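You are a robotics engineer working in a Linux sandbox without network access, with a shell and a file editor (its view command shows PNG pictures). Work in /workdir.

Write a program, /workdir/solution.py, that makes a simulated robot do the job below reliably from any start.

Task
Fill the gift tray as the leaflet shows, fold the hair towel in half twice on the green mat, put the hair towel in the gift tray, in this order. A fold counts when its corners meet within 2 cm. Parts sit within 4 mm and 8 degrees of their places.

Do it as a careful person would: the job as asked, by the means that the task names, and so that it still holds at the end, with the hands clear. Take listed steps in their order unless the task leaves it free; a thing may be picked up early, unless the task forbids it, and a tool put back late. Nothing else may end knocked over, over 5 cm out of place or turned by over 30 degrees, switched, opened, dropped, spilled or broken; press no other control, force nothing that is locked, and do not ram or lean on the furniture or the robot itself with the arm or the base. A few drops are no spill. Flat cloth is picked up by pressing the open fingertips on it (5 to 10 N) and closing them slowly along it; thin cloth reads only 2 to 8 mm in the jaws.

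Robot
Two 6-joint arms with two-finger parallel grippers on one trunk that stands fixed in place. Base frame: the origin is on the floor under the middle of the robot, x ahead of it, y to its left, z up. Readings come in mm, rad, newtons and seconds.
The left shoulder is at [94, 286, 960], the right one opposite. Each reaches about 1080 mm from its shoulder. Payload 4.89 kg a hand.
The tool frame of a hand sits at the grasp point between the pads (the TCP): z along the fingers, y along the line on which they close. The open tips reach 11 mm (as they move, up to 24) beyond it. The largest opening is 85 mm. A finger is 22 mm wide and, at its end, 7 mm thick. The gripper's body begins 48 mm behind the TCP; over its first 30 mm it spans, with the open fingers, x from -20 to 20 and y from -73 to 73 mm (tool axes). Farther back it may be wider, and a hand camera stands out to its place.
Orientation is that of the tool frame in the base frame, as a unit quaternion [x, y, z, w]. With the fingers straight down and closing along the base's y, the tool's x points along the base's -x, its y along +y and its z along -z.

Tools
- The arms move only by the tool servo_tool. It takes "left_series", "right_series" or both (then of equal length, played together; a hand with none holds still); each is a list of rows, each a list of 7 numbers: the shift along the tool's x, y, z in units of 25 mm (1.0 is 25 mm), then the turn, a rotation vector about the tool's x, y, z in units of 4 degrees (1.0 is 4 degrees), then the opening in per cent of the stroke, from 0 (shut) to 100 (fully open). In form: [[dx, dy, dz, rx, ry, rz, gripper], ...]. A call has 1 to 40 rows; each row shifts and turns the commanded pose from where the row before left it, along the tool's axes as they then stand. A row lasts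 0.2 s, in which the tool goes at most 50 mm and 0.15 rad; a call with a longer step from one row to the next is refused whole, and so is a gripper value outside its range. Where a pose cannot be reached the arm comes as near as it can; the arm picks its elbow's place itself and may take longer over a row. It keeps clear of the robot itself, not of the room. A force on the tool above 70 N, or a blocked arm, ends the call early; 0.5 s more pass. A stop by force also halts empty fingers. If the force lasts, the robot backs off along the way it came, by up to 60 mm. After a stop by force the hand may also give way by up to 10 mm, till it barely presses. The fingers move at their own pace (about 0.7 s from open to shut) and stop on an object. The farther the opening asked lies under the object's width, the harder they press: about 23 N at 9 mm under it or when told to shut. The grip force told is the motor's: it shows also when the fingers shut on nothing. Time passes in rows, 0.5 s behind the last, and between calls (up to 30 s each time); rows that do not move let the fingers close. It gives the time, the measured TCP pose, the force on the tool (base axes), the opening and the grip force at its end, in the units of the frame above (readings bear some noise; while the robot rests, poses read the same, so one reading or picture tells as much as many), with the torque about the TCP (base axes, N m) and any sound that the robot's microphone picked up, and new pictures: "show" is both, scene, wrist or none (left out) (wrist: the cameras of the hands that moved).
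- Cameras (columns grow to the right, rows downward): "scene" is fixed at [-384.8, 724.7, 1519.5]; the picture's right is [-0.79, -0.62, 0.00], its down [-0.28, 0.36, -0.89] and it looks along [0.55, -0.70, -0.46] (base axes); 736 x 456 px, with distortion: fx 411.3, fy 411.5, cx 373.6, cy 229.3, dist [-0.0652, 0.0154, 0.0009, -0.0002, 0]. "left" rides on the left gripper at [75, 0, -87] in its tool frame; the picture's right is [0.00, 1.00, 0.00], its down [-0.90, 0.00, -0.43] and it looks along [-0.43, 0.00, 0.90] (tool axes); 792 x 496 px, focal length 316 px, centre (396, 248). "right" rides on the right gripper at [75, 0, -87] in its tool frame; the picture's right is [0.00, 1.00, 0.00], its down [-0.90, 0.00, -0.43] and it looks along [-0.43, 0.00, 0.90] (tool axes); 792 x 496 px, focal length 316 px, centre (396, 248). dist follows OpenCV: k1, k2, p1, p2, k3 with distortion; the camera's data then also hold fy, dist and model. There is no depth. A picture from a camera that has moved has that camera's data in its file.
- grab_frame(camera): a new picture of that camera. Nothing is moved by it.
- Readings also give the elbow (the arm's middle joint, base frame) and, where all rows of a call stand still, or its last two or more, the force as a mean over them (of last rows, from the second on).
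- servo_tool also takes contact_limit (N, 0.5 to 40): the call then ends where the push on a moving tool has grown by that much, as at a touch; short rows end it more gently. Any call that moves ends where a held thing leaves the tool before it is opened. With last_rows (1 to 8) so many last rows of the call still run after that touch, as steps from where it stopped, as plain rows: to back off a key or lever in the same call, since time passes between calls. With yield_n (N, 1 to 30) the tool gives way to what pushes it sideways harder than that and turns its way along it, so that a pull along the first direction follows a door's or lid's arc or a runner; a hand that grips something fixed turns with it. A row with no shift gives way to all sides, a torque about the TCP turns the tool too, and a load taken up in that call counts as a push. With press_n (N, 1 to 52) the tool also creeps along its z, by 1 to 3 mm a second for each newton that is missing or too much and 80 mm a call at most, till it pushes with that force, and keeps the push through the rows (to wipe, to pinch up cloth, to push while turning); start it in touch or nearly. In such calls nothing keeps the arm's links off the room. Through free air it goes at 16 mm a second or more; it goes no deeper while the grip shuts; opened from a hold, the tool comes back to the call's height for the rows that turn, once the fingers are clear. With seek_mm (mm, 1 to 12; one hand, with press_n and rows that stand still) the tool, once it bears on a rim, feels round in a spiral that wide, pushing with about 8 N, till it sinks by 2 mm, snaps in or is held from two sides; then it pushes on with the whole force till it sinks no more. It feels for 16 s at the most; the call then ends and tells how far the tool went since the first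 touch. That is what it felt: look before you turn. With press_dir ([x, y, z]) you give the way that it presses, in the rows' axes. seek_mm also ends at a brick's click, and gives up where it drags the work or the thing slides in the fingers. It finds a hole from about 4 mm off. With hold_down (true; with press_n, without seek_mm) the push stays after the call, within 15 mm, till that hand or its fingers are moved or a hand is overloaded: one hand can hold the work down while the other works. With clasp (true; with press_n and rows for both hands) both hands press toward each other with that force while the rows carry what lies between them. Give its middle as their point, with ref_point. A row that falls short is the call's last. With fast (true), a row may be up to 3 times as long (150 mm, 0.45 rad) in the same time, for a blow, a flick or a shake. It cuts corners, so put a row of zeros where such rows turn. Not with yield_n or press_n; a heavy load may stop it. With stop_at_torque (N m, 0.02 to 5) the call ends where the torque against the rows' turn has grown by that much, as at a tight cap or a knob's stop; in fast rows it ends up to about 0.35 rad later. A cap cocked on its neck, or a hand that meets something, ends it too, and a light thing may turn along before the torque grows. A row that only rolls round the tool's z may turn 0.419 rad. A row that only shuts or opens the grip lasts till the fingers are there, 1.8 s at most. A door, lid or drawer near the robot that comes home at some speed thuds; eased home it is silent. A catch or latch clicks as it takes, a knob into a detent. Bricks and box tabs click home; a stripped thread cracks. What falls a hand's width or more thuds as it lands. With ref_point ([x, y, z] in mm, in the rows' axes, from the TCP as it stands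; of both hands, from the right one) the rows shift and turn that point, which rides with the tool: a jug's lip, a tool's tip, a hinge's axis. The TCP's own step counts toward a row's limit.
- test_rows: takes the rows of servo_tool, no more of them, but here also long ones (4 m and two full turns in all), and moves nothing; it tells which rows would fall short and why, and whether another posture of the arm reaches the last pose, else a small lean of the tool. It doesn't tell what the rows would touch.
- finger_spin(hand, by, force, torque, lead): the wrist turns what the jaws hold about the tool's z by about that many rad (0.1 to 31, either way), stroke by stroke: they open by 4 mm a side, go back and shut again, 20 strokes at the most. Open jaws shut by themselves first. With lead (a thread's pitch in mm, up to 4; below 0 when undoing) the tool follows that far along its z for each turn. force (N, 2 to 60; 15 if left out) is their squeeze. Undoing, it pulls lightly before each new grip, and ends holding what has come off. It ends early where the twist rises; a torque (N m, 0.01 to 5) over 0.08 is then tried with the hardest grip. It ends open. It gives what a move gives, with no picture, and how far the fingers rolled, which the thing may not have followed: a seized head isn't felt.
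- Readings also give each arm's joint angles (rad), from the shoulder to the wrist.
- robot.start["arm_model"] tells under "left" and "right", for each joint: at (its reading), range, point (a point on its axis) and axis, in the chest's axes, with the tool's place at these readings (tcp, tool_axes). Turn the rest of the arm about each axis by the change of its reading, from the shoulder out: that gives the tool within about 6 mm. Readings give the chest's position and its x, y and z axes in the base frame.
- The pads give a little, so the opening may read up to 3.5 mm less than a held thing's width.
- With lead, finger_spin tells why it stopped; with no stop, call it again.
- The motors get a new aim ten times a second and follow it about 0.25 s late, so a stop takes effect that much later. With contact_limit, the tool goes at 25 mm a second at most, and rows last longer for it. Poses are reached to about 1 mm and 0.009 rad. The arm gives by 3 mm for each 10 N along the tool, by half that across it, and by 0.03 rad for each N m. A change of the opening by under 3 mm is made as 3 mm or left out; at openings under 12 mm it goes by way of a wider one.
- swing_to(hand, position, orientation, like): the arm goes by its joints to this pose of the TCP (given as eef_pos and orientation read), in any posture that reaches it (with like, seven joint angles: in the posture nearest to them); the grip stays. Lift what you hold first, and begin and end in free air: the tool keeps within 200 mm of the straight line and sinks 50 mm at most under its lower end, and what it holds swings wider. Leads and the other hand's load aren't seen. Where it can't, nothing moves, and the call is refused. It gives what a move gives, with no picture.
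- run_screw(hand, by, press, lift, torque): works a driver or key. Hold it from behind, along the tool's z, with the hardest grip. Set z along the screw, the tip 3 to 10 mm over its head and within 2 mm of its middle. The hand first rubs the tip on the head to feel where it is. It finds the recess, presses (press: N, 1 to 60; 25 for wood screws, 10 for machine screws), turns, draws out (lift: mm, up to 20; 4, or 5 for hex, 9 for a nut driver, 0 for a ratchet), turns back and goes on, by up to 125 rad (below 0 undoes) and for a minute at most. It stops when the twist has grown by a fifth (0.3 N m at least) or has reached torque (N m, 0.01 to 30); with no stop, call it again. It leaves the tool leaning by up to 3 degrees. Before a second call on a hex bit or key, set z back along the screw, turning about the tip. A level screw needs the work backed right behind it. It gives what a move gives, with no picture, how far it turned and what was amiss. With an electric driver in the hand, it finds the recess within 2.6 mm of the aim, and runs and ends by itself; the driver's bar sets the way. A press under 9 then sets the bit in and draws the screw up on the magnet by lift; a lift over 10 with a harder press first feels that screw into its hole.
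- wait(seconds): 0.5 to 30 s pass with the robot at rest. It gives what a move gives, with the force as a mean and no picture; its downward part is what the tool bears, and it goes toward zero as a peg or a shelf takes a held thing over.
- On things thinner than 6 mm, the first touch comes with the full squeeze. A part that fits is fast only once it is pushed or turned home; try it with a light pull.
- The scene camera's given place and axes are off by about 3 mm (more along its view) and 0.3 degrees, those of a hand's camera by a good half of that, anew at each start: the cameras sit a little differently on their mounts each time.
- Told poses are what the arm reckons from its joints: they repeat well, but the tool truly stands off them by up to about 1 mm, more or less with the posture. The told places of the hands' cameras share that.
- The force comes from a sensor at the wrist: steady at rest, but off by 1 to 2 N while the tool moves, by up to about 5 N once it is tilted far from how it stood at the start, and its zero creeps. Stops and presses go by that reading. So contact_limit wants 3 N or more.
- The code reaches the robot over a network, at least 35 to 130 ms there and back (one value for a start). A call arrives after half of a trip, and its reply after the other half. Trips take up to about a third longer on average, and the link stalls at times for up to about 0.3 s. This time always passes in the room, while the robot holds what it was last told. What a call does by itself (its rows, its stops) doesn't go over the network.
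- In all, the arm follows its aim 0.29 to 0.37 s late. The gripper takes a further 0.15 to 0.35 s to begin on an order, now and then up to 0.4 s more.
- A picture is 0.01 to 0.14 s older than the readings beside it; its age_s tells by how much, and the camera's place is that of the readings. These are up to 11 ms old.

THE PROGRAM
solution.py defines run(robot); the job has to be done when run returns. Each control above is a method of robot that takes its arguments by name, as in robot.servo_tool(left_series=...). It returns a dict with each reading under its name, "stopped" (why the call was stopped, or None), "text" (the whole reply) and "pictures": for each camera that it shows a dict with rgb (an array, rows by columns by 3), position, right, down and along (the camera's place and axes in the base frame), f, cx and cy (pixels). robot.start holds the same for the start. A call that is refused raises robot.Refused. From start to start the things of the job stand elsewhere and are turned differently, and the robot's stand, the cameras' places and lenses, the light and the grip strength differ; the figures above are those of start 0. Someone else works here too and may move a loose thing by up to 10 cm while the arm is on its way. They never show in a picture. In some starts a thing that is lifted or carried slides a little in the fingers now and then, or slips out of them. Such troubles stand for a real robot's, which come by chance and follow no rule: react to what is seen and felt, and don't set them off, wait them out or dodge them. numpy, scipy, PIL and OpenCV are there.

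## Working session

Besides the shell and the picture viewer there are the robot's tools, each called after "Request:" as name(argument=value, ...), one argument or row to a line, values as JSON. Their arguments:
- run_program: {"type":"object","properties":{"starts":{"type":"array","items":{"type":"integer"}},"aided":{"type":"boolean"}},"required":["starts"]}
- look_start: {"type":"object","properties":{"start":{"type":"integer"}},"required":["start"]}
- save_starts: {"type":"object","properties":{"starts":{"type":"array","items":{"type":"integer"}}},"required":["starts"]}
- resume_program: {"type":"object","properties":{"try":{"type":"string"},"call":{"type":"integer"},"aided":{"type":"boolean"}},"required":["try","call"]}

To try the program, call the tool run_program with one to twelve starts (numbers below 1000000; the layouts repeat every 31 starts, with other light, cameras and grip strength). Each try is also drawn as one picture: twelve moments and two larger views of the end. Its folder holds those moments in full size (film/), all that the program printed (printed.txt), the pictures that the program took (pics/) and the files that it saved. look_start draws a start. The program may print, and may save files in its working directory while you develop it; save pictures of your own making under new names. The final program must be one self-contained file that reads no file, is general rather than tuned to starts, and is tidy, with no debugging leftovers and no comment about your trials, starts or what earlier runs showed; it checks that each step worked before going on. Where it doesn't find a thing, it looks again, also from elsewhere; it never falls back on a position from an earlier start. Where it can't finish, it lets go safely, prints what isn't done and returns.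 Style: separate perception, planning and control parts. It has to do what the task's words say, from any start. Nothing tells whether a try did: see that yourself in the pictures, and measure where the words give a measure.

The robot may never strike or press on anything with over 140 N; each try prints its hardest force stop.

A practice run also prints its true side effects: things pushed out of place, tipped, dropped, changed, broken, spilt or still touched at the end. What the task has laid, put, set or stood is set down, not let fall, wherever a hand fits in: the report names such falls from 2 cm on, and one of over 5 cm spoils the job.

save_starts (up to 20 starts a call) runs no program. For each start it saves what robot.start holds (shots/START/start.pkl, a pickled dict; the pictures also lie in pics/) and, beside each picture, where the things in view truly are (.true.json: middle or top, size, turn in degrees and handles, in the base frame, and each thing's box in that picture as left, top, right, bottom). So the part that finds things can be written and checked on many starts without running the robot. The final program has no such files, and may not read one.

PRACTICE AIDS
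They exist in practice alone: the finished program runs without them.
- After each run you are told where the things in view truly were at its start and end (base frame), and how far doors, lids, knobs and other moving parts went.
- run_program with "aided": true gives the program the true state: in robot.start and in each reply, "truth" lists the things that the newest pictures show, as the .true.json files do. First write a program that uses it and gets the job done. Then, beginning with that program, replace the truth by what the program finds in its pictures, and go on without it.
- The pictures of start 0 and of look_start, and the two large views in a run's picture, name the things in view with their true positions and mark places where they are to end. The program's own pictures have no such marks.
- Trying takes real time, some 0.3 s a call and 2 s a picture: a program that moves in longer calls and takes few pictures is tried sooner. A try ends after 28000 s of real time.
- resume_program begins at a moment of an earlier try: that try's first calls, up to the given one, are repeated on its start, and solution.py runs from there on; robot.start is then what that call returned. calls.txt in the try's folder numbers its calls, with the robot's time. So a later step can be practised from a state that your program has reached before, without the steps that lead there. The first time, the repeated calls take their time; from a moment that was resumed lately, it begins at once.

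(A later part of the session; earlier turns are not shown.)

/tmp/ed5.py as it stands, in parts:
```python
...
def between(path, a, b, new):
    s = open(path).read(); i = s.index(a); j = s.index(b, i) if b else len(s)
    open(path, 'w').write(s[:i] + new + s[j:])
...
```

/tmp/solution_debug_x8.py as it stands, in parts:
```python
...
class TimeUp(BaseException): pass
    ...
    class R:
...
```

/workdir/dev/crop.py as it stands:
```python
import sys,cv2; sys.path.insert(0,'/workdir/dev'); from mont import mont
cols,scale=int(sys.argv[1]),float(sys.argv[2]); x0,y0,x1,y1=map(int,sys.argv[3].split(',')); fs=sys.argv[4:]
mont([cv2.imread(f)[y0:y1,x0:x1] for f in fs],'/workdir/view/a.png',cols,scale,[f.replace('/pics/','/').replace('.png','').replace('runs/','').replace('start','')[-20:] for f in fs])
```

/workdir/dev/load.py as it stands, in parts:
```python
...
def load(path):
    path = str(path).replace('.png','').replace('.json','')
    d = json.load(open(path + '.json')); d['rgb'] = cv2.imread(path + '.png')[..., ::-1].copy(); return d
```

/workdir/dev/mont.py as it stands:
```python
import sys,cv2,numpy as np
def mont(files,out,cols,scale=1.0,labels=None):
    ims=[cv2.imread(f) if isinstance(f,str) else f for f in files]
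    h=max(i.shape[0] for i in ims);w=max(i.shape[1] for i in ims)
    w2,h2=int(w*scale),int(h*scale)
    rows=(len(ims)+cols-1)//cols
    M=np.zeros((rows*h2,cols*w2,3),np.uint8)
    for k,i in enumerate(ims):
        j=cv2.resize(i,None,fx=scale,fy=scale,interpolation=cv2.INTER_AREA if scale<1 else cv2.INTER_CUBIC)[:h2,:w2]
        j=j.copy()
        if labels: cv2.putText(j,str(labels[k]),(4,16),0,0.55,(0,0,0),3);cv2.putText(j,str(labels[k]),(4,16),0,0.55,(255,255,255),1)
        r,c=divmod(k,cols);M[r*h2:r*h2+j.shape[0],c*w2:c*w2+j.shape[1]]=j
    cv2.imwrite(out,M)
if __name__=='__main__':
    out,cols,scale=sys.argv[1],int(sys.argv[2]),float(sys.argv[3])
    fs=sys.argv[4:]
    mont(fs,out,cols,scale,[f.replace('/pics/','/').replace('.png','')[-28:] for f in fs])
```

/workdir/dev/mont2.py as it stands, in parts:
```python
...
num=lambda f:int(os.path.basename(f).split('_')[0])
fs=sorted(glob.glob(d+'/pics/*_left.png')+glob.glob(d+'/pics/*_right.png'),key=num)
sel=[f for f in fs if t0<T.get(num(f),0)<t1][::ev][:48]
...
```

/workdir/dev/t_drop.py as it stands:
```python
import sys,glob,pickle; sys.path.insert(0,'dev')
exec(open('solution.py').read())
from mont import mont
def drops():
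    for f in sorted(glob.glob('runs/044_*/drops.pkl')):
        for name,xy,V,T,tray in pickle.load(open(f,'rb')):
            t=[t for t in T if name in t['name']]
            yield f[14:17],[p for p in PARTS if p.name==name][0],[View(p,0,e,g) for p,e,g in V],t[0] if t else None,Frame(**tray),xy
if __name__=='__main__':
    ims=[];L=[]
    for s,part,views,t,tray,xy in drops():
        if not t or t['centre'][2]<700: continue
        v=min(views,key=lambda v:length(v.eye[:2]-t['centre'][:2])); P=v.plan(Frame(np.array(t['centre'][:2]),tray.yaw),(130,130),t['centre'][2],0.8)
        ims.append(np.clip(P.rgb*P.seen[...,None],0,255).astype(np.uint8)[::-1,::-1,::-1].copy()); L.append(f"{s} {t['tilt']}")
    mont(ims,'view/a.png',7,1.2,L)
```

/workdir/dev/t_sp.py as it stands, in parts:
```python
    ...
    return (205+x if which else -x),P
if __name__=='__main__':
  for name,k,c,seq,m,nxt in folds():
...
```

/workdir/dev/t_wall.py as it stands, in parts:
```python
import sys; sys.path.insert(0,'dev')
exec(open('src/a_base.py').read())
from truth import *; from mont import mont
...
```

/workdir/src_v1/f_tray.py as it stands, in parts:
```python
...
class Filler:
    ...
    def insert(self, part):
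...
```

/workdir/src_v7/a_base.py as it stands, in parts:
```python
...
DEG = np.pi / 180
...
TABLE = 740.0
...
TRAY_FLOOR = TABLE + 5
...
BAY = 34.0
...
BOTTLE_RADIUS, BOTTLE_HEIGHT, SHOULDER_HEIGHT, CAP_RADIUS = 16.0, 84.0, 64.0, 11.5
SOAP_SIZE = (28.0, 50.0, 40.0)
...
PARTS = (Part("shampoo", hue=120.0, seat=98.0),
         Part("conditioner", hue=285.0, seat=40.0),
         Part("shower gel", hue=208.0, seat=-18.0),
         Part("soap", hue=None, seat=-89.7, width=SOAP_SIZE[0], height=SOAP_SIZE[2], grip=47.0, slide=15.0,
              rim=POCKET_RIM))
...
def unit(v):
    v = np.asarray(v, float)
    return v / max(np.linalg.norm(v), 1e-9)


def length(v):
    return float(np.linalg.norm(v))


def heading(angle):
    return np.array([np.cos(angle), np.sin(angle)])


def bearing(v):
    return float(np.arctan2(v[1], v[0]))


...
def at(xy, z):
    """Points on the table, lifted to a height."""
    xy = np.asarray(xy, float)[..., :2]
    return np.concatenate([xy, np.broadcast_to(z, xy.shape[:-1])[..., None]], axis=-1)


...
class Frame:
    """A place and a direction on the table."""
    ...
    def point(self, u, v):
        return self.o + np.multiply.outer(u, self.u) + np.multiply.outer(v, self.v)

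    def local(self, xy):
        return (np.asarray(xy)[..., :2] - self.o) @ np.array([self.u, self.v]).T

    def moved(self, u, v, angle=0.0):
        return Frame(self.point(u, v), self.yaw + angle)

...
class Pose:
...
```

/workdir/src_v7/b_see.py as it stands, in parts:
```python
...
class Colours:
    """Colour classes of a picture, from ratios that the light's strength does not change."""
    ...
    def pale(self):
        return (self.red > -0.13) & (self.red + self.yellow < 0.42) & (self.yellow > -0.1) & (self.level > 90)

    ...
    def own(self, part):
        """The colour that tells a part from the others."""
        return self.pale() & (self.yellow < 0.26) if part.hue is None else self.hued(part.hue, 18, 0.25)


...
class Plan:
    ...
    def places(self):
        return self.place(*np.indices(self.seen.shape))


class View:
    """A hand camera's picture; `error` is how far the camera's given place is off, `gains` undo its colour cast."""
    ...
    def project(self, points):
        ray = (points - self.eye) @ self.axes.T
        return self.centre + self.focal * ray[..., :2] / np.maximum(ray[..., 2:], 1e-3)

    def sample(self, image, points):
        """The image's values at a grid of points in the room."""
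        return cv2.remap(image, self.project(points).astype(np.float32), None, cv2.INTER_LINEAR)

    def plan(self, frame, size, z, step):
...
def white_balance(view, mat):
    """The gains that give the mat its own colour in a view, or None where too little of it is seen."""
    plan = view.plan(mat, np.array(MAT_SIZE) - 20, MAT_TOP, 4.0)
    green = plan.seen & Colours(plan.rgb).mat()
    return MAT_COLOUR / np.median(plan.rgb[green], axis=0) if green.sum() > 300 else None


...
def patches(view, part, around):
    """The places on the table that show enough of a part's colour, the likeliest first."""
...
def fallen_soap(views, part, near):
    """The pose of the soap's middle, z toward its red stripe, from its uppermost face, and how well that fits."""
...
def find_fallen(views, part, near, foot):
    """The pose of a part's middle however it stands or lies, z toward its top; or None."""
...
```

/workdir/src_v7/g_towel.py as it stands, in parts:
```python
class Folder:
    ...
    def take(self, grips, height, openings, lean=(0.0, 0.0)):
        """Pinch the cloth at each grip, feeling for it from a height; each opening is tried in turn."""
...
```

View /workdir/view/a.png

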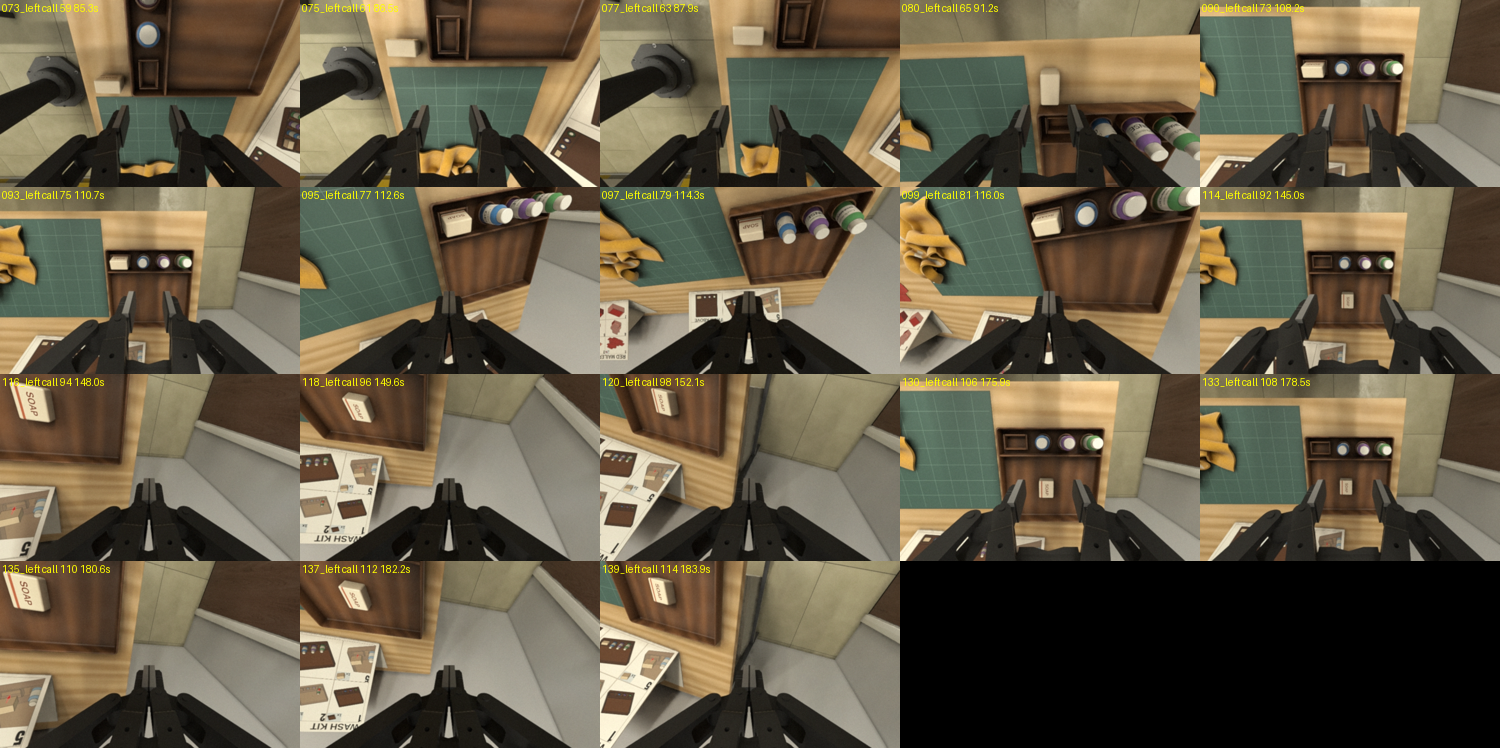

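```bash
cd /workdir && sed -n '/^def patches/,/^def view_shift/p' src/b_see.py; sed -n '/^def plan_retrieval/,/^def /p' src/d_plan*.py; P=runs/063_start1022/pics; python3 dev/crop.py 4 1.0 0,0,400,330 $P/{095,097,099,116,118,120}_left.png >/dev/null; cp view/a.png view/b.png; python3 dev/crop.py 3 1.3 230,110,560,400 $P/{090,114,130}_left.png; cat dev/load.py | head -30
```

```text
def patches(view, part, around):
    """The places on the table that show enough of a part's colour, the likeliest first."""
    plan = view.plan(around, (520, 900), TABLE + 25, 2.0)
    labels, count = ndimage.label(ndimage.binary_opening(Colours(plan.rgb).own(part) & plan.seen, np.ones((6, 6))))
    found = [plan.places()[labels == k + 1] for k in range(count)]
    return sorted((patch.mean(0) for patch in found if 450 < len(patch) * plan.step ** 2 < 4500),
                  key=lambda xy: length(xy - around.o))


def fallen_bottle(views, part, near):
    """The pose of a bottle's middle, z toward its cap, from its outline in several views, and how well that fits."""
    ring = heading(np.arange(0, 360, 30) * DEG).T
    foot, label, shoulder = (at(BOTTLE_RADIUS * ring, z - BOTTLE_HEIGHT / 2) for z in (0, 30, SHOULDER_HEIGHT))
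    shapes = np.vstack([foot, shoulder, at(CAP_RADIUS * ring, BOTTLE_HEIGHT / 2)]), np.vstack([foot, label])
    windows = []
    for view in views:
        colours, middle = Colours(view.rgb), view.project(at(near, TABLE + 25)).round()
        masks = ndimage.binary_closing(colours.own(part) | colours.pale(), np.ones((7, 7))), colours.own(part)
        for shape, mask in zip(shapes, masks):
            window = cv2.getRectSubPix(np.float32(2.0 * mask - 1) * view.clear, (221, 221), middle)
            windows.append((view, shape, middle - 110, window))

    def posed(x):
        return Pose(x[:3], Rotation.from_euler("ZY", x[3:]).as_matrix())

    def votes(pose):
        outlines = [cv2.convexHull(np.int32(16 * (view.project(pose.p + shape @ pose.R.T) - origin)))
                    for view, shape, origin, _ in windows]
        return np.concatenate([window[cv2.fillConvexPoly(np.zeros(window.shape, np.uint8), outline, 1, shift=4) > 0]
                               for (*_, window), outline in zip(windows, outlines)])

    for reach in (40, 10):
        bounds = [*np.add.outer(near, (-reach, reach)), (TABLE + 12, TABLE + 66), (-4, 4), (0, np.pi)]
        pose = posed(optimize.differential_evolution(lambda x: -votes(posed(x)).sum(), bounds, strategy="rand1bin",
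                                                     popsize=10, maxiter=70, tol=0.005, seed=0, polish=False).x)
        near = pose.p[:2]
    return pose, votes(pose).mean()


def fallen_soap(views, part, near):
    """The pose of the soap's middle, z toward its red stripe, from its uppermost face, and how well that fits."""
    fits = []
    for order, foot in itertools.product(([0, 1, 2], [1, 2, 0], [0, 2, 1]), (TABLE + 2, WELL_RIM - 8, WELL_RIM + 4)):
        size = np.take(SOAP_SIZE, order)
        plans = [view.plan(Frame(near, 0.0), (120, 120), foot + size[2], 1.5) for view in views]
        votes = np.mean([plan.seen * (2.0 * ndimage.binary_closing(Colours(plan.rgb).own(part), np.ones((5, 5))) - 1)
                         for plan in plans], axis=0)
        face, share = best_rectangle(plans[0], votes, size[:2], np.arange(0, 180, 5) * DEG, 6)
        on_face = face.holds(plans[0].places(), size[:2] + 2)
        stripe = np.sum([np.maximum(Colours(plan.rgb).red - 0.3, 0)[on_face] for plan in plans], axis=0)
        reverse = stripe @ face.local(plans[0].places()[on_face])[:, 1] < 0
        axes = turn(UP, face.yaw + np.pi * reverse)[:, np.argsort(order)]
        axes[:, 0] *= np.sign(np.linalg.det(axes))
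        fits.append((Pose(at(face.o, foot + size[2] / 2), axes), share * np.prod(size[:2] / (size[:2] + 12))))
    return max(fits, key=lambda fit: fit[1])


def find_fallen(views, part, near, foot):
    """The pose of a part's middle however it stands or lies, z toward its top; or None."""
    tops = [find_bottle(view, part.hue, Frame(near, 0.0), (90, 90), foot) for view in views if part.hue is not None]
    if tops and all(tops) and np.ptp([top.o for top in tops], axis=0).max() < 6:
        return Pose(at(np.mean([top.o for top in tops], axis=0), foot + part.height / 2), np.eye(3))
    pose, fit = (fallen_soap if part.hue is None else fallen_bottle)(views, part, near) if views else (None, 0.0)
    note(f' fallen {fit:.2f}', end='')
    return pose if fit > 0.0 else None


def plan_retrieval(room, part, lying, bottles):
    """A hand, the width it spans, its grip on a fallen part, and the pose in which it stands that in the bay; or None.

    Where the hand has no room to lean so far, it lays the part down in the bay, top toward the arm, for a second go.
    """
    top, bay, plans = lying.R[:, 2], room.tray.point(BAY, 0), []
    widths = enumerate(SOAP_SIZE[:2]) if part.hue is None else [(1, part.width)]
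    spans = [(unit(at(lying.R[:2, k], 0.0)), width) for k, width in widths if abs(lying.R[2, k]) < 0.5]
    levelling = turn(np.cross(UP, top), np.arcsin(top[2])) if top[2] < 0.9 else np.eye(3)
    options = itertools.product(spans, HANDS, range(-60, 61, 6), (90, -90), (True, False))
    for (across, width), hand, lean, about, stands in options:
        axes = turn(across, lean * DEG) @ tool_axes(bearing(across) + about * DEG)
        grips = [Pose(lying.p + max(finger_depth(axes, 0) - 12, 0) * UP + aside * across, axes) for aside in (0, 4, -4)]
        grip = max(grips, key=lambda grip: min(jaw_room(room.tray, grip, width + 16), 2))
        righting, height = (lying.R.T, part.height / 2) if stands else (levelling, 20.0)
        final_lean = np.arccos(np.clip(-righting[2] @ axes[:, 2], -1, 1)) / DEG
        if final_lean > 64 or not room.allows({hand: grip}, room.SPARE):
            continue
        free = min(elbow_room(room, hand, grip, bottles), 3 * jaw_room(room.tray, grip, width + 16))
        for spin in range(0, 360, 30) if free > -8 else ():
            move = turn(UP, spin * DEG) @ righting
            down = Pose(at(bay, TRAY_FLOOR + height) + move @ (grip.p - lying.p), move @ axes)
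            if room.allows({hand: down}, room.SPARE) and elbow_room(room, hand, down, bottles) > 0:
                detour = 0 if stands else 24 + 10 * (move @ top)[:2] @ room.outward(hand, bay)
                awkward = (abs(lean) + final_lean) / 20 + grip.angle_to(down) + detour - 2 * min(free, 8)
                plans.append((awkward, hand, width, grip, down))
    for _, hand, width, grip, down in sorted(plans, key=lambda plan: plan[0]):
        if room.allows_legs({hand: [grip.raised(SAFE), grip, grip.raised(SAFE), down.raised(SAFE), down]}):
            note(f' [{hand[0]} lean {np.degrees(np.arccos(-grip.R[2, 2])):.0f}>{np.degrees(np.arccos(-down.R[2, 2])):.0f} free {elbow_room(room, hand, grip, bottles):.0f}]', end='')
            return hand, width, grip, down
    return None


# Openings in mm with which a pinch takes the top layer of two, a single layer, and both layers of two.
NIP, PINCH, GRASP = 26.0, 47.0, 52.0


def finger_depth(axes, opening):
import json, cv2, numpy as np
def load(path):
    path = str(path).replace('.png','').replace('.json','')
    d = json.load(open(path + '.json')); d['rgb'] = cv2.imread(path + '.png')[..., ::-1].copy(); return d
```

View /workdir/view/b.png

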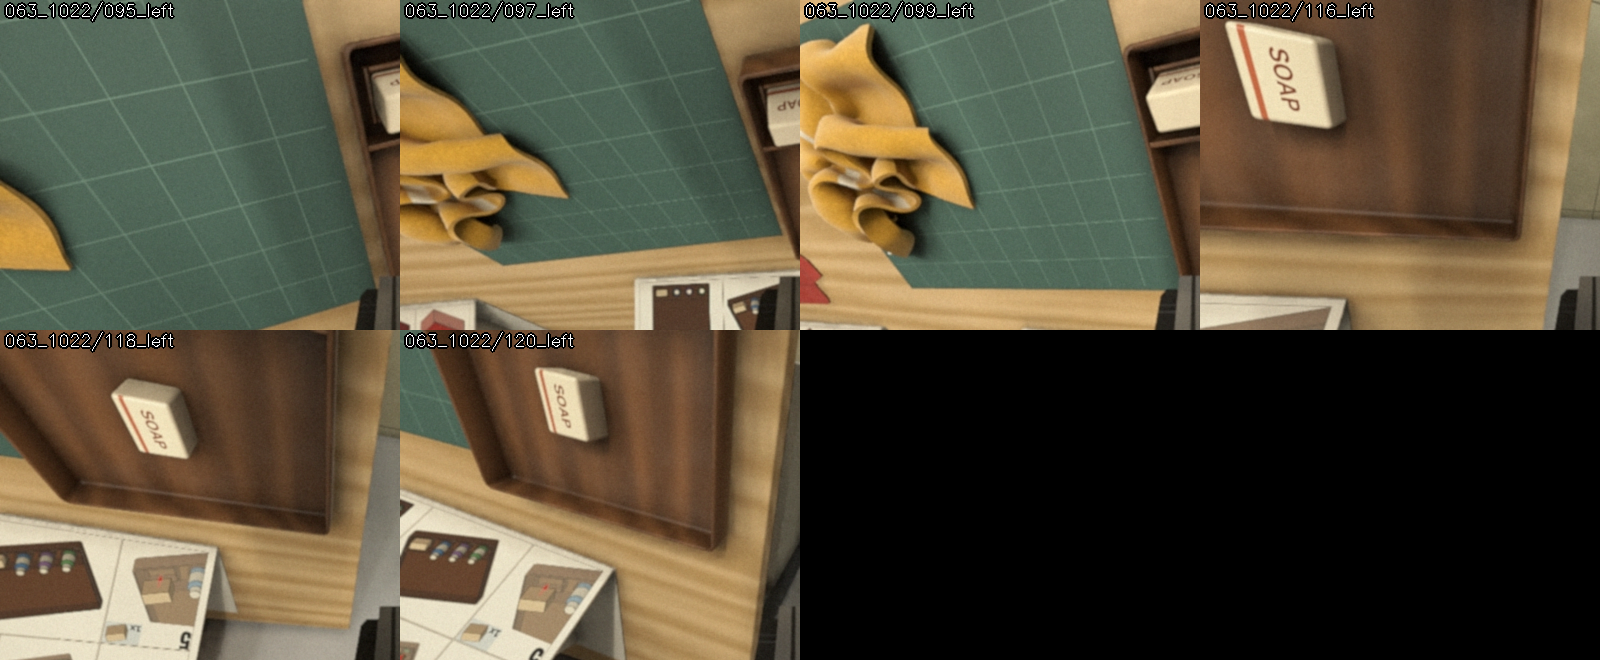

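View /workdir/view/a.png

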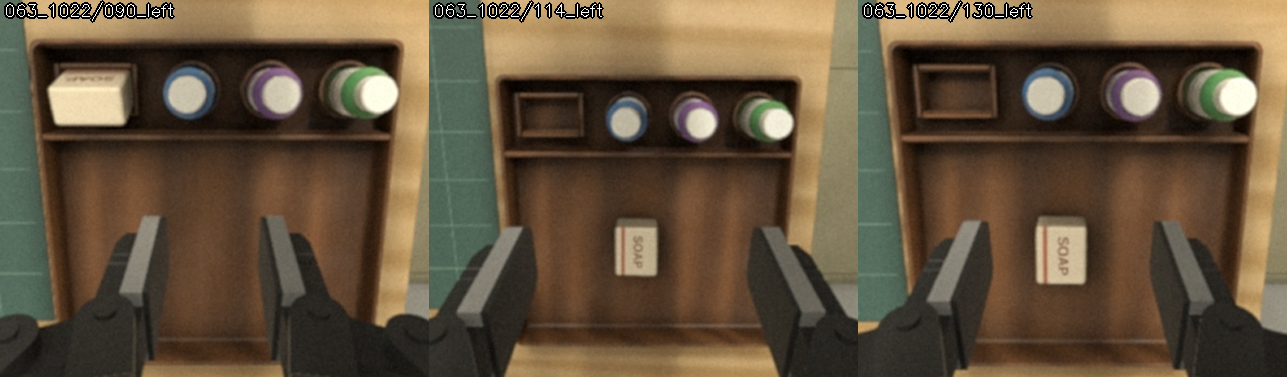

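```bash
cd /workdir && cat > dev/t_soap5.py <<'E'
import sys; sys.path.insert(0,'dev')
from load import load
note=lambda *a,**k:None
exec(open('src/a_base.py').read()); exec(open('src/b_see.py').read())
P='runs/063_start1022/pics/'
mat=Frame(np.array([825.,-5]),0.); tray=mat.moved(55,390); soap=PARTS[3]
import glob
first=sorted(glob.glob(P+'*_left.png'))[1]
g=white_balance(View(load(first),0),mat)
V=lambda n,o=0:View(load(P+f'{n:03d}_left'),o,0.,g)
if __name__=='__main__':
    print(g)
    for n in (114,130,133):
        v=V(n,66); print(n,[tray.local(p).round().tolist() for p in patches(v,soap,tray.moved(BAY,0))])
        c=Colours(v.plan(tray.moved(BAY,0),(16,16),TRAY_FLOOR+28,2.).rgb); print(np.median(c.red),np.median(c.yellow),np.median(c.level))
    for ns,near in (((95,97,99),tray.point(-90,-90)),((116,118,120),tray.point(34,250)),((116,118,120),tray.point(34,0))):
        p,f=fallen_soap([V(n) for n in ns],soap,near); print(ns,tray.local(p.p).round(),p.p[2],p.R[:,2].round(2),round(f,2))
    ims=[]
    for n,near in ((95,(-90,-90)),(97,(-90,-90)),(99,(-90,-90)),(116,(34,0)),(118,(34,0)),(120,(34,0))):
        v=V(n); m=v.project(at(tray.point(*near),TABLE+25)).round(); c=Colours(v.rgb)
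        cut=lambda a:cv2.getRectSubPix(np.float32(a),(200,200),m)
        ims.append(np.vstack([cut(v.rgb),cut(np.dstack([c.own(soap)*255]*3)),cut(np.dstack([(c.red+c.yellow)*300]*3))]))
    cv2.imwrite('view/a.png',np.clip(np.hstack(ims),0,255)[...,::-1])
E
rm -f view/a.png; python3 dev/t_soap5.py; ls dev/t_soap*; head -30 dev/t_fall.py; ls runs | grep -E '^04[4-7]'
```

```text
[0.9373601  0.96312097 0.98202159]
114 [[-90.0, -19.0], [-88.0, 50.0], [-89.0, 119.0], [1.0, 192.0], [-57.0, 177.0], [-127.0, 187.0], [-196.0, 189.0]]
0.06868866 0.18258943 167.79298
130 [[-92.0, -21.0], [-92.0, 50.0], [-92.0, 122.0], [-195.0, 194.0]]
0.06681668 0.17907065 183.7814
133 [[-90.0, -20.0], [-89.0, 48.0], [-89.0, 117.0], [2.0, 194.0], [-66.0, 178.0], [-117.0, 182.0], [-195.0, 192.0]]
0.068945736 0.18340349 166.2389
(95, 97, 99) [-92. -92.] 772.0 [-1.  0.  0.] 0.82
(116, 118, 120) [ 66. 287.] 784.0 [0. 1. 0.] 0.52
(116, 118, 120) [ 33. -10.] 756.0 [-0. -1.  0.] 0.8
dev/t_soap.py
dev/t_soap2.py
dev/t_soap3.py
dev/t_soap4.py
dev/t_soap5.py
import sys,glob; sys.path.insert(0,'dev')
exec(open('solution.py').read()); note=lambda *a,**k:None
from load import load; from mont import mont
M=Frame(np.array([775.,45]),0); r='runs/052_start789/pics/'
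g=white_balance(View(load(r+'002_left.json'),0),M) if glob.glob(r+'002_left.json') else white_balance(View(load(r+'000_left.json'),85),M)
ims=[]
for ks,near in (((78,80,83),(673,548)),((102,104,106),(905,422))):
    V=[View(load(r+f'{k:03d}_left.json'),0,0,g) for k in ks]; near=np.array(near,float)
    if ks[0]==78: near=find_part(View(load(r+'076_left.json'),0,0,g),PARTS[0],Frame(np.array([626.,559]),0),(360,560)).o; v=View(load(r+'076_left.json'),0,0,g); ims.append(cv2.getRectSubPix(np.uint8(np.clip(v.rgb,0,255))[...,::-1].copy(),(180,180),tuple(map(float,v.project(np.array([675,544,755.]))))))
    pose,fit=fallen_bottle(V,PARTS[0],near); print(near,pose.p.round(),pose.R[:,2].round(2),fit)
    for v in V:
        im=np.clip(v.rgb,0,255).astype(np.uint8)[...,::-1].copy(); a,b=v.project(np.array([pose.p-42*pose.R[:,2],pose.p+42*pose.R[:,2]])).astype(int)
        cv2.arrowedLine(im,tuple(a),tuple(b),(0,0,255),1); c=v.project(pose.p).astype(int); ims.append(cv2.getRectSubPix(im,(180,180),(float(c[0]),float(c[1]))))
mont(ims,'view/a.png',7,1.0)
print(g)
v=View(load(r+'076_left.json'),0,0,g); P=v.plan(Frame(np.array([655.,549]),0),(8,8),TABLE+25,2.); print(cv2.cvtColor(P.rgb/np.float32(255),cv2.COLOR_RGB2HSV).mean((0,1)),P.seen.all())
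for around in (Frame(np.array([626.,559]),0),):
    plan = v.plan(around, (520, 900), TABLE + 25, 2.0); m=Colours(plan.rgb).own(PARTS[0]) & plan.seen
    labels, count = ndimage.label(ndimage.binary_opening(m, np.ones((6, 6)))); print(m.sum()*4,[(int((labels==k+1).sum()*4),plan.places()[labels==k+1].mean(0).round()) for k in range(count)])
for run in sorted(glob.glob('runs/052*')):
    s=int(run.split('start')[1]); from truth import things; T=things(s%31); m=T.get('green mat') or dict(top=[855,175],yaw=0); M=Frame(np.array(m['top'][:2],float),m['yaw']*DEG+np.pi/2)
    fs=[load(f) for f in sorted(glob.glob(run+'/pics/*[tl].json'))[2:9]]; p=[f for f in fs if abs(f['position'][2]-TABLE-340)<2][0]; v=View(p,0,0,white_balance(View(p,0),M)); out=[]
    for part in PARTS[:3]:
        c=np.array(T['mini '+part.name]['centre'][:2]); pts=at(c+16*unit(v.eye[:2]-c),TABLE+15)[None,None]; out.append(cv2.cvtColor(v.sample(v.rgb,pts)/np.float32(255),cv2.COLOR_RGB2HSV)[0,0].round(2).tolist())
    print(s,[[round(h),round(a,2),round(b,2)] for h,a,b in out])
044_start700
044_start701
044_start702
044_start703
044_start704
044_start705
045_start706
045_start707
046_start706
047_start708
047_start709
047_start710
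047_start711
047_start713
047_start714
047_start716
047_start733[ WARN:0@1.817] global loadsave.cpp:1063 imwrite_ Unsupported depth image for selected encoder is fallbacked to CV_8U.
```

View /workdir/view/a.png

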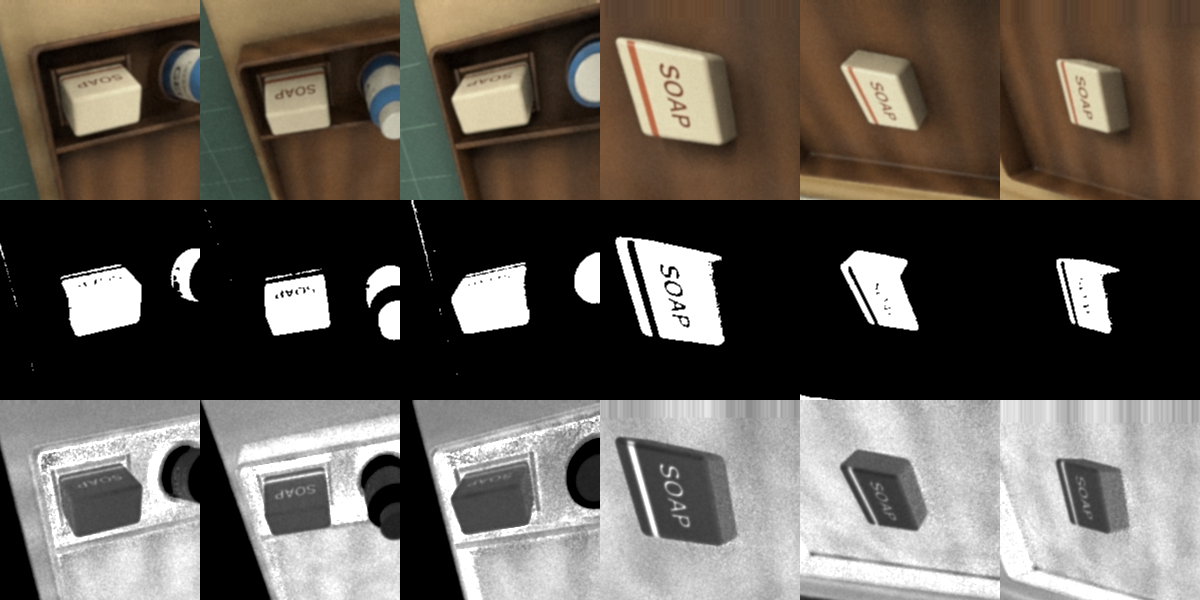

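```bash
cd /workdir && rm -f view/a.png; python3 dev/crop.py 4 1.5 230,60,520,300 runs/063_start1022/pics/{073,075,080}_left.png runs/063_start1019/pics/073_left.png 2>&1 | tail -1; cat dev/x6.py | head -60; for r in runs/04[4-7]*; do echo $r $(grep -c -i 'soap' $r/printed.txt) $(ls $r/*.pkl 2>/dev/null); done; cat dev/t_drop3.py | head -30
```

```text
TypeError: 'NoneType' object is not subscriptable
DROP = {}
def note_carry(f, part, way, stops):
    hands, h = f.hands, f.hand
    if not way: print(' HIGH', end='')
    if DROP.pop(part, 0):
        tr = hands.tracks({h: stops}, 120)[h]; u = np.array([hands.room.tray.local(p.p)[0] for p in tr]); k = max(3, min(len(tr), np.argmax(u > rng.uniform(-150, -105)) + 3)); tr = tr[:k]
        hands.play({h: tr}, {h: [hands.jaws[h]] * (len(tr) - 3) + [60] * 3}); print('\nDROP', part.name, end=' '); raise Setback('x')
def run(robot):
    global rng
    rng = np.random.default_rng(int(robot.start['left_eef_pos'][0] * 10 + robot.start['right_eef_pos'][1] * 77) % 100000)
    DROP.update({PARTS[k]: 1 for k in rng.choice(4, 3, replace=False)})
    hands = Hands(robot, Room(robot.start)); bench = Bench(hands); bench.survey()
    print('MISSING', [p.name for p in Filler(hands, bench).fill()])
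runs/044_start700 1 runs/044_start700/drops.pkl
runs/044_start701 1 runs/044_start701/drops.pkl
runs/044_start702 1 runs/044_start702/drops.pkl
runs/044_start703 1 runs/044_start703/drops.pkl
runs/044_start704 1 runs/044_start704/drops.pkl
runs/044_start705 1 runs/044_start705/drops.pkl
runs/045_start706 0
runs/045_start707 0
runs/046_start706 1
runs/047_start708 4
runs/047_start709 4
runs/047_start710 1
runs/047_start711 1
runs/047_start713 2
runs/047_start714 4
runs/047_start716 1
runs/047_start733 1
import sys,time; sys.path.insert(0,'dev')
exec(open('dev/t_drop.py').read().split('if __name__')[0])
for s,part,views,t,tray,xy in drops():
    if not t or t['centre'][2]<700: continue
    c=np.array(t['centre']); v=min(views,key=lambda v:length(v.eye[:2]-c[:2])); w=cv2.getRectSubPix(v.rgb,(70,70),v.project(c)); C=Colours(w)
    if part.hue: m=C.hued(part.hue,0.2,0.15); hsv=cv2.cvtColor(w/255,cv2.COLOR_RGB2HSV)[m]; print(s,part.name[:4],np.percentile(hsv,(25,50,75),axis=0).T.round(2).tolist())
    else:
        w2=cv2.getRectSubPix(v.rgb,(15,15),v.project(c)); C2=Colours(np.median(w2.reshape(-1,3),0)); T=Colours(np.median(w[C.wood()&(C.level>80)],0)); print(s,'soap',round(C2.red,2),round(C2.yellow,2),round(C2.level),'table',round(T.red,2),round(T.yellow,2),round(T.level))
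```

```bash
cd /workdir && rm -f view/a.png; python3 dev/crop.py 3 1.5 130,60,520,300 runs/063_start1022/pics/{073,075,080}_left.png 2>&1 | tail -1; cat dev/t_drop.py | head -30; python3 - <<'E'
import sys; sys.path.insert(0,'dev')
exec(open('dev/t_drop.py').read().split('if __name__')[0])
for s,part,views,t,tray,xy in drops():
    if part.hue is None: print(s,len(views),t,[v.eye.round().tolist() for v in views])
E
```

```text
import sys,glob,pickle; sys.path.insert(0,'dev')
exec(open('solution.py').read())
from mont import mont
def drops():
    for f in sorted(glob.glob('runs/044_*/drops.pkl')):
        for name,xy,V,T,tray in pickle.load(open(f,'rb')):
            t=[t for t in T if name in t['name']]
            yield f[14:17],[p for p in PARTS if p.name==name][0],[View(p,0,e,g) for p,e,g in V],t[0] if t else None,Frame(**tray),xy
if __name__=='__main__':
    ims=[];L=[]
    for s,part,views,t,tray,xy in drops():
        if not t or t['centre'][2]<700: continue
        v=min(views,key=lambda v:length(v.eye[:2]-t['centre'][:2])); P=v.plan(Frame(np.array(t['centre'][:2]),tray.yaw),(130,130),t['centre'][2],0.8)
        ims.append(np.clip(P.rgb*P.seen[...,None],0,255).astype(np.uint8)[::-1,::-1,::-1].copy()); L.append(f"{s} {t['tilt']}")
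    mont(ims,'view/a.png',7,1.2,L)
700 2 {'name': 'wrapped soap', 'centre': [498.0, 35.0, 787.0], 'size': [28.0, 50.0, 40.0], 'yaw': -88.0, 'tilt': 0, 'foot_top_z': [767.0, 807.0]} [[494.0, 35.0, 1039.0], [615.0, 34.0, 1039.0]]
701 2 {'name': 'wrapped soap', 'centre': [656.0, 199.0, 755.0], 'size': [28.0, 50.0, 40.0], 'yaw': -90.0, 'tilt': 90, 'foot_top_z': [740.0, 771.0]} [[734.0, 230.0, 1039.0], [733.0, 111.0, 1039.0]]
702 2 {'name': 'wrapped soap', 'centre': [443.0, -126.0, 760.0], 'size': [28.0, 50.0, 40.0], 'yaw': 90.0, 'tilt': 180, 'foot_top_z': [740.0, 780.0]} [[478.0, -94.0, 1039.0], [563.0, -179.0, 1040.0]]
703 2 {'name': 'wrapped soap', 'centre': [673.0, 250.0, 765.0], 'size': [28.0, 50.0, 40.0], 'yaw': 9.0, 'tilt': 90, 'foot_top_z': [740.0, 790.0]} [[683.0, 271.0, 1038.0], [685.0, 152.0, 1039.0]]
704 2 {'name': 'wrapped soap', 'centre': [666.0, 263.0, 761.0], 'size': [28.0, 50.0, 40.0], 'yaw': 26.0, 'tilt': 2, 'foot_top_z': [740.0, 782.0]} [[710.0, 291.0, 1038.0], [710.0, 171.0, 1038.0]]
705 2 {'name': 'wrapped soap', 'centre': [782.0, 209.0, 767.0], 'size': [28.0, 50.0, 40.0], 'yaw': -177.0, 'tilt': 90, 'foot_top_z': [742.0, 792.0]} [[784.0, 354.0, 1040.0], [783.0, 233.0, 1039.0]]
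```

View /workdir/view/a.png

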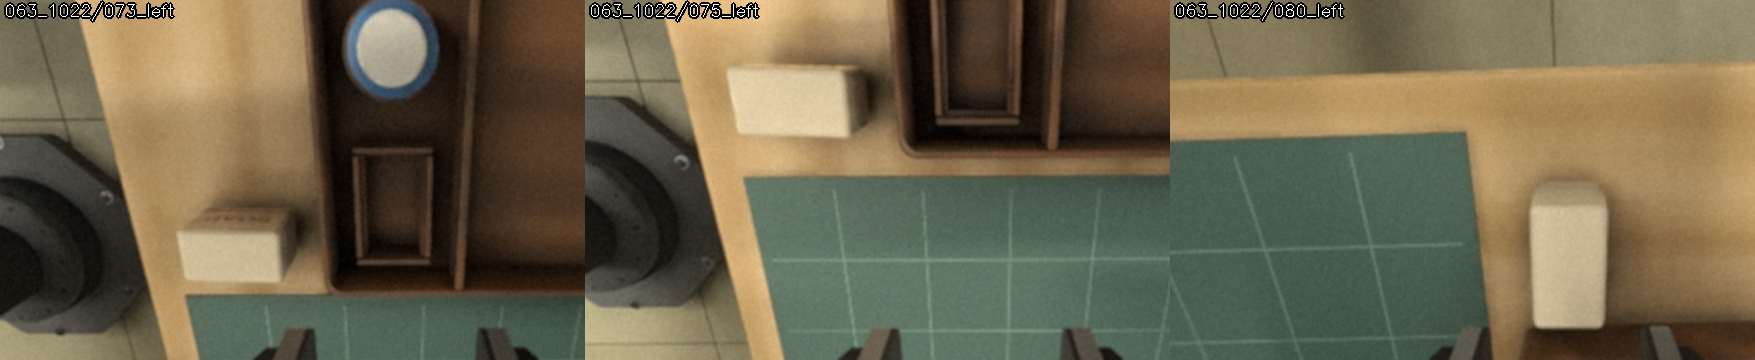

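```bash
cd /workdir && cat > dev/t_soap6.py <<'E'
import sys,json; sys.path.insert(0,'dev')
exec(open('dev/t_drop.py').read().split('if __name__')[0])
from load import load
ims=[];L=[]
def cut(v,c,n=70):
    return cv2.resize(np.uint8(np.clip(cv2.getRectSubPix(v.rgb,(n,n),v.project(np.array(c))),0,255))[...,::-1].copy(),(170,170),interpolation=cv2.INTER_CUBIC)
for s,part,views,t,tray,xy in drops():
    if part.hue is None:
        for v in views: ims.append(cut(v,t['centre'],90)); L.append(f"{s} t{t['tilt']} y{t['yaw']:.0f}")
for run,c,y in (('1012',(433,-138),39),('1013',(632,252),-47),('1014',(642,264),20),('1015',(690,302),-146),('1019',(632,141),-168),('1021',(623,154),173),('1023',(635,143),158),('1016',(563,-78),-4)):
    best=None
    for f in sorted(glob.glob(f'runs/063_start{run}/pics/0[0-6]*t.png')):
        v=View(load(f),45); p=v.project(at(c,760.)); d=v.eye-at(c,760.); side=d[:2]@heading(y*DEG)/length(d)**2
        if 50<p[0]<740 and 50<p[1]<300 and (best is None or abs(side)>abs(best[0])): best=(side,v)
    ims.append(cut(best[1],at(c,760.),90)); L.append(f"{run} {'+x' if best[0]>0 else '-x'}")
mont(ims,'view/a.png',8,1.0,L)
E
rm -f view/a.png; python3 dev/t_soap6.py
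```

```text
(no output)
```

View /workdir/view/a.png

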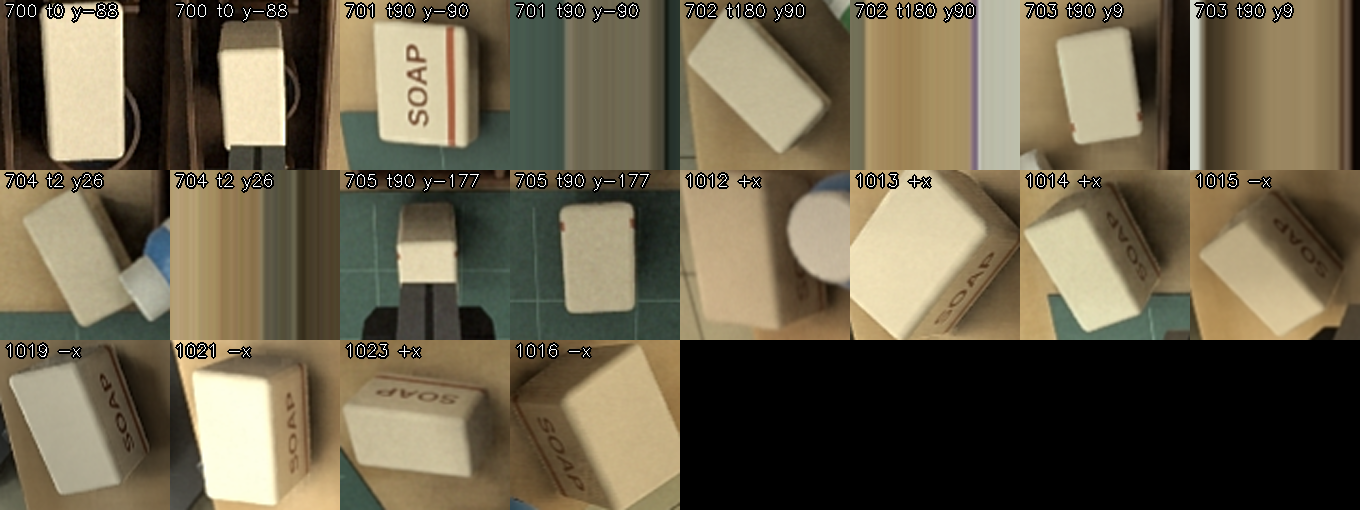

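```bash
cd /workdir; python3 - <<'E'
exec(open('/tmp/ed5.py').read().split("P='src/b_see")[0])
P='src/b_see.py'
between(P,"def patches(view, part, around):","def find_fallen(",'''def patches(view, part, around):
    """The places on the table that show enough of a part's colour, the likeliest first."""
    plan = view.plan(around, (520, 900), TABLE + 25, 2.0)
    own = ndimage.binary_closing(Colours(plan.rgb).own(part), np.ones((4, 4))) & plan.seen
    labels, count = ndimage.label(ndimage.binary_opening(own, np.ones((6, 6))))
    found = [plan.places()[labels == k + 1] for k in range(count)]
    return sorted((patch.mean(0) for patch in found if 450 < len(patch) * plan.step ** 2 < 4500),
                  key=lambda xy: length(xy - around.o))


class Cutout:
    """The votes for a part, and against it, in a view's surroundings of a place on the table."""

    def __init__(self, view, near, mask, against=1.0):
        middle = view.project(at(near, TABLE + 25)).round()
        self.view, self.origin = view, middle - 110
        self.votes = cv2.getRectSubPix(np.float32(np.where(mask, 1, -against)) * view.clear, (221, 221), middle)

    def covers(self, pose, shape):
        """Where a convex shape shows in a pose."""
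        outline = cv2.convexHull(np.int32(16 * (self.view.project(pose.p + shape @ pose.R.T) - self.origin)))
        return cv2.fillConvexPoly(np.zeros(self.votes.shape, np.uint8), outline, 1, shift=4) > 0


def fit_shapes(shapes, near, reach, angles):
    """The pose in which shapes, each in its cutout, take in the most votes, and these votes."""
    def posed(x):
        return Pose(x[:3], Rotation.from_euler("ZYX", np.r_[x[3:], 0][:3]).as_matrix())

    def votes(pose):
        return np.concatenate([cutout.votes[cutout.covers(pose, shape)] for shape, cutout in shapes])

    bounds = [*np.add.outer(near, (-reach, reach)), (TABLE + 12, TABLE + 66), *angles]
    pose = posed(optimize.differential_evolution(lambda x: -votes(posed(x)).sum(), bounds, strategy="rand1bin",
                                                 popsize=10, maxiter=70, tol=0.005, seed=0, polish=False).x)
    return pose, votes(pose)


def fallen_bottle(views, part, near):
    """The pose of a bottle's middle, z toward its cap, from its outline in several views, and how well that fits."""
    ring = heading(np.arange(0, 360, 30) * DEG).T
    foot, label, shoulder = (at(BOTTLE_RADIUS * ring, z - BOTTLE_HEIGHT / 2) for z in (0, 30, SHOULDER_HEIGHT))
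    whole, shapes = np.vstack([foot, shoulder, at(CAP_RADIUS * ring, BOTTLE_HEIGHT / 2)]), []
    for view in views:
        colours = Colours(view.rgb)
        outline = ndimage.binary_closing(colours.own(part) | colours.pale(), np.ones((7, 7)))
        shapes += [(whole, Cutout(view, near, outline)),
                   (np.vstack([foot, label]), Cutout(view, near, colours.own(part)))]
    for reach in (40, 10):
        pose, votes = fit_shapes(shapes, near, reach, [(-4, 4), (0, np.pi)])
        near = pose.p[:2]
    return pose, votes.mean()


def soap_stripe(views, soap, end):
    """How red the soap's two broad faces are near one of its ends along z."""
    redness = []
    for view, side in itertools.product(views, (1, -1)):
        lines = np.array([[[side * SOAP_SIZE[0] / 2, y, end * z] for y in range(-20, 21, 2)] for z in range(10, 17)])
        if side * soap.R[:, 0] @ unit(view.eye - soap.p) > 0.15:
            colours = Colours(view.sample(view.rgb, soap.p + lines @ soap.R.T))
            redness.append(np.ptp(np.median(colours.red - 0.5 * colours.yellow, axis=1)))
    return max(redness, default=0.0)


def fallen_soap(views, part, near):
    """The pose of the soap's middle, z away from its red stripe, and how well that fits.

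    Its uppermost face is bright in all views, whereas a face in the shade may look like the table.
    """
    masks = [ndimage.binary_closing(Colours(view.rgb).own(part), np.ones((7, 7))) for view in views]
    bright, shady = ([Cutout(view, near, mask, against) for view, mask in zip(views, masks)] for against in (1, 0.15))
    fits = []
    for order in ([0, 1, 2], [1, 2, 0], [0, 2, 1]):
        box = np.array(list(itertools.product((-0.5, 0.5), repeat=3))) * (np.take(SOAP_SIZE, order) - 1)
        shapes = [(box[1::2], cutout) for cutout in bright] + [(box, cutout) for cutout in shady]
        rough = fit_shapes(shapes, near, 35, [(-2, 2)])[0]
        angles = [bearing(rough.R[:, 0]) + np.array([-0.4, 0.4]), (-0.75, 0.75), (-0.75, 0.75)]
        pose, votes = fit_shapes(shapes, rough.p[:2], 12, angles)
        fits.append((votes.sum(), pose, box, order))
    _, pose, box, order = max(fits, key=lambda fit: fit[0])
    face = np.concatenate([c.votes[c.covers(pose, box[1::2])] for c in bright])
    around = np.concatenate([c.votes[c.covers(pose, 1.6 * box) & ~c.covers(pose, 1.15 * box)] for c in bright])
    soap = Pose(pose.p, pose.R[:, np.argsort(order)])
    soap.R[:, 0] = np.cross(soap.R[:, 1], soap.R[:, 2])
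    note(f' stripe {soap_stripe(views, soap, 1):.2f} {soap_stripe(views, soap, -1):.2f} face {face.mean():.2f} {around.mean():.2f}', end='')
    if soap_stripe(views, soap, 1) > soap_stripe(views, soap, -1) + 0.1 * soap.R[2, 2]:
        soap.R[:, 1:] *= -1
    return soap, min(face.mean(), -around.mean()) - 0.4


''')
s=open(P).read().replace('np.r_[x[3:], 0][:3]','np.r_[x[3:], 0, 0][:3]'); open(P,'w').write(s)
E
grep -n "def between" -A6 /tmp/ed5.py; grep -n "^def find_fallen" src/b_see.py
cat > dev/t_soap7.py <<'E'
import sys,time,pickle; sys.path.insert(0,'dev')
exec(open('dev/t_soap5.py').read().split('if __name__')[0]); note=print
from mont import mont
ims=[];L=[]
def test(name,views,near,truth=''):
    t=time.time(); print(name,end=''); p,f=fallen_soap(views,soap,np.array(near,float)); print(' ->',p.p.round(),'z',p.R[:,2].round(2),'x',p.R[:,0].round(2),round(f,2),truth,f'{time.time()-t:.0f}s')
    box=np.array(list(itertools.product((-.5,.5),repeat=3)))*SOAP_SIZE
    for v in views[:3]:
        im=np.uint8(np.clip(v.rgb,0,255))[...,::-1].copy(); q=v.project(p.p+box@p.R.T)
        for i,j in itertools.combinations(range(8),2):
            if (box[i]!=box[j]).sum()==1: cv2.line(im,tuple(np.int32(q[i]*16)),tuple(np.int32(q[j]*16)),(0,255,0) if min(box[i,2],box[j,2])>0 else (255,0,0),1,cv2.LINE_AA,4)
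        ims.append(cv2.getRectSubPix(im,(140,140),tuple(map(float,v.project(p.p))))); L.append(name)
for ns,near in (((95,97,99),tray.point(-90,-90)),((116,118,120),tray.point(1,192)),((116,118,120),tray.point(34,0)),((95,97,99),tray.point(-90,-19)),((135,137,139),tray.point(2,194))):
    test(str(ns[0]),[V(n) for n in ns],near)
for f in sorted(glob.glob('runs/044_*/drops.pkl')):
    for name,xy,Vs,T,tr in pickle.load(open(f,'rb')):
        if name=='soap':
            t=[t for t in T if name in t['name']][0]; test(f[14:17],[View(p,0,e,g) for p,e,g in Vs],np.array(t['centre'][:2])+5,(t['centre'],t['yaw'],t['tilt']))
mont(ims,'view/a.png',9,1.2,L)
E
rm -f view/a.png; python3 dev/t_soap7.py
```

```text
2:def between(path, a, b, new):
3-    s = open(path).read(); i = s.index(a); j = s.index(b, i) if b else len(s)
4-    open(path, 'w').write(s[:i] + new + s[j:])
5-P='src/b_see.py'
6-sub(P, "(s > 0.25) & (v > level)", "(s > np.where(v > 0.6, 0.15, 0.25)) & (v > level)")
7-between(P, '''    def posed(x):''', '''    def votes(pose):''', '''    def posed(x):
8-        return Pose(x[:3], Rotation.from_euler("ZY", x[3:]).as_matrix())
315:def find_fallen(views, part, near, foot):
95 stripe 0.06 0.01 face 0.94 -1.00 -> [790. 293. 769.] z [ 0.97 -0.01  0.22] x [-0.22  0.01  0.97] 0.54  4s
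116 stripe 0.01 0.01 face 0.70 0.10 -> [854. 619. 802.] z [0.95 0.06 0.31] x [-0.29 -0.14  0.94] -0.5  4s
116 stripe 0.02 0.40 face 0.94 -1.00 -> [913. 374. 758.] z [-0.04  0.99 -0.12] x [-0.1   0.12  0.99] 0.54  5s
95 stripe 0.21 0.03 face 0.21 -0.84 -> [782. 377. 794.] z [-0.12  0.7  -0.7 ] x [ 0.94 -0.14 -0.3 ] -0.19  5s
135 stripe 0.01 0.01 face 0.74 0.21 -> [849. 621. 801.] z [0.96 0.11 0.26] x [-0.25 -0.1   0.96] -0.61  4s
700 stripe 0.00 0.00 face 0.93 -0.83 -> [497.  33. 785.] z [0.   0.12 0.99] x [-0.05  0.99 -0.12] 0.43 ([498.0, 35.0, 787.0], -88.0, 0) 3s
701 stripe 0.03 0.00 face 0.13 -0.95 -> [659. 197. 753.] z [0.86 0.13 0.5 ] x [-0.43  0.73  0.54] -0.27 ([656.0, 199.0, 755.0], -90.0, 90) 4s
702 stripe 0.01 0.00 face 0.86 -0.55 -> [ 408. -146.  806.] z [0.93 0.1  0.35] x [-0.34 -0.09  0.94] 0.15 ([443.0, -126.0, 760.0], 90.0, 180) 4s
703 stripe 0.00 0.00 face -0.10 -0.99 -> [674. 240. 753.] z [ 0.07 -0.73  0.68] x [-0.99 -0.13 -0.05] -0.5 ([673.0, 250.0, 765.0], 9.0, 90) 4s
704 stripe 0.03 0.01 face -0.15 -0.97 -> [671. 258. 752.] z [ 0.36 -0.64  0.68] x [-0.83 -0.55 -0.08] -0.55 ([666.0, 263.0, 761.0], 26.0, 2) 4s
705 stripe 0.00 0.00 face 0.77 -0.78 -> [782. 207. 770.] z [ 0.06 -0.99  0.11] x [-1.   -0.05  0.08] 0.37 ([782.0, 209.0, 767.0], -177.0, 90) 3s
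```

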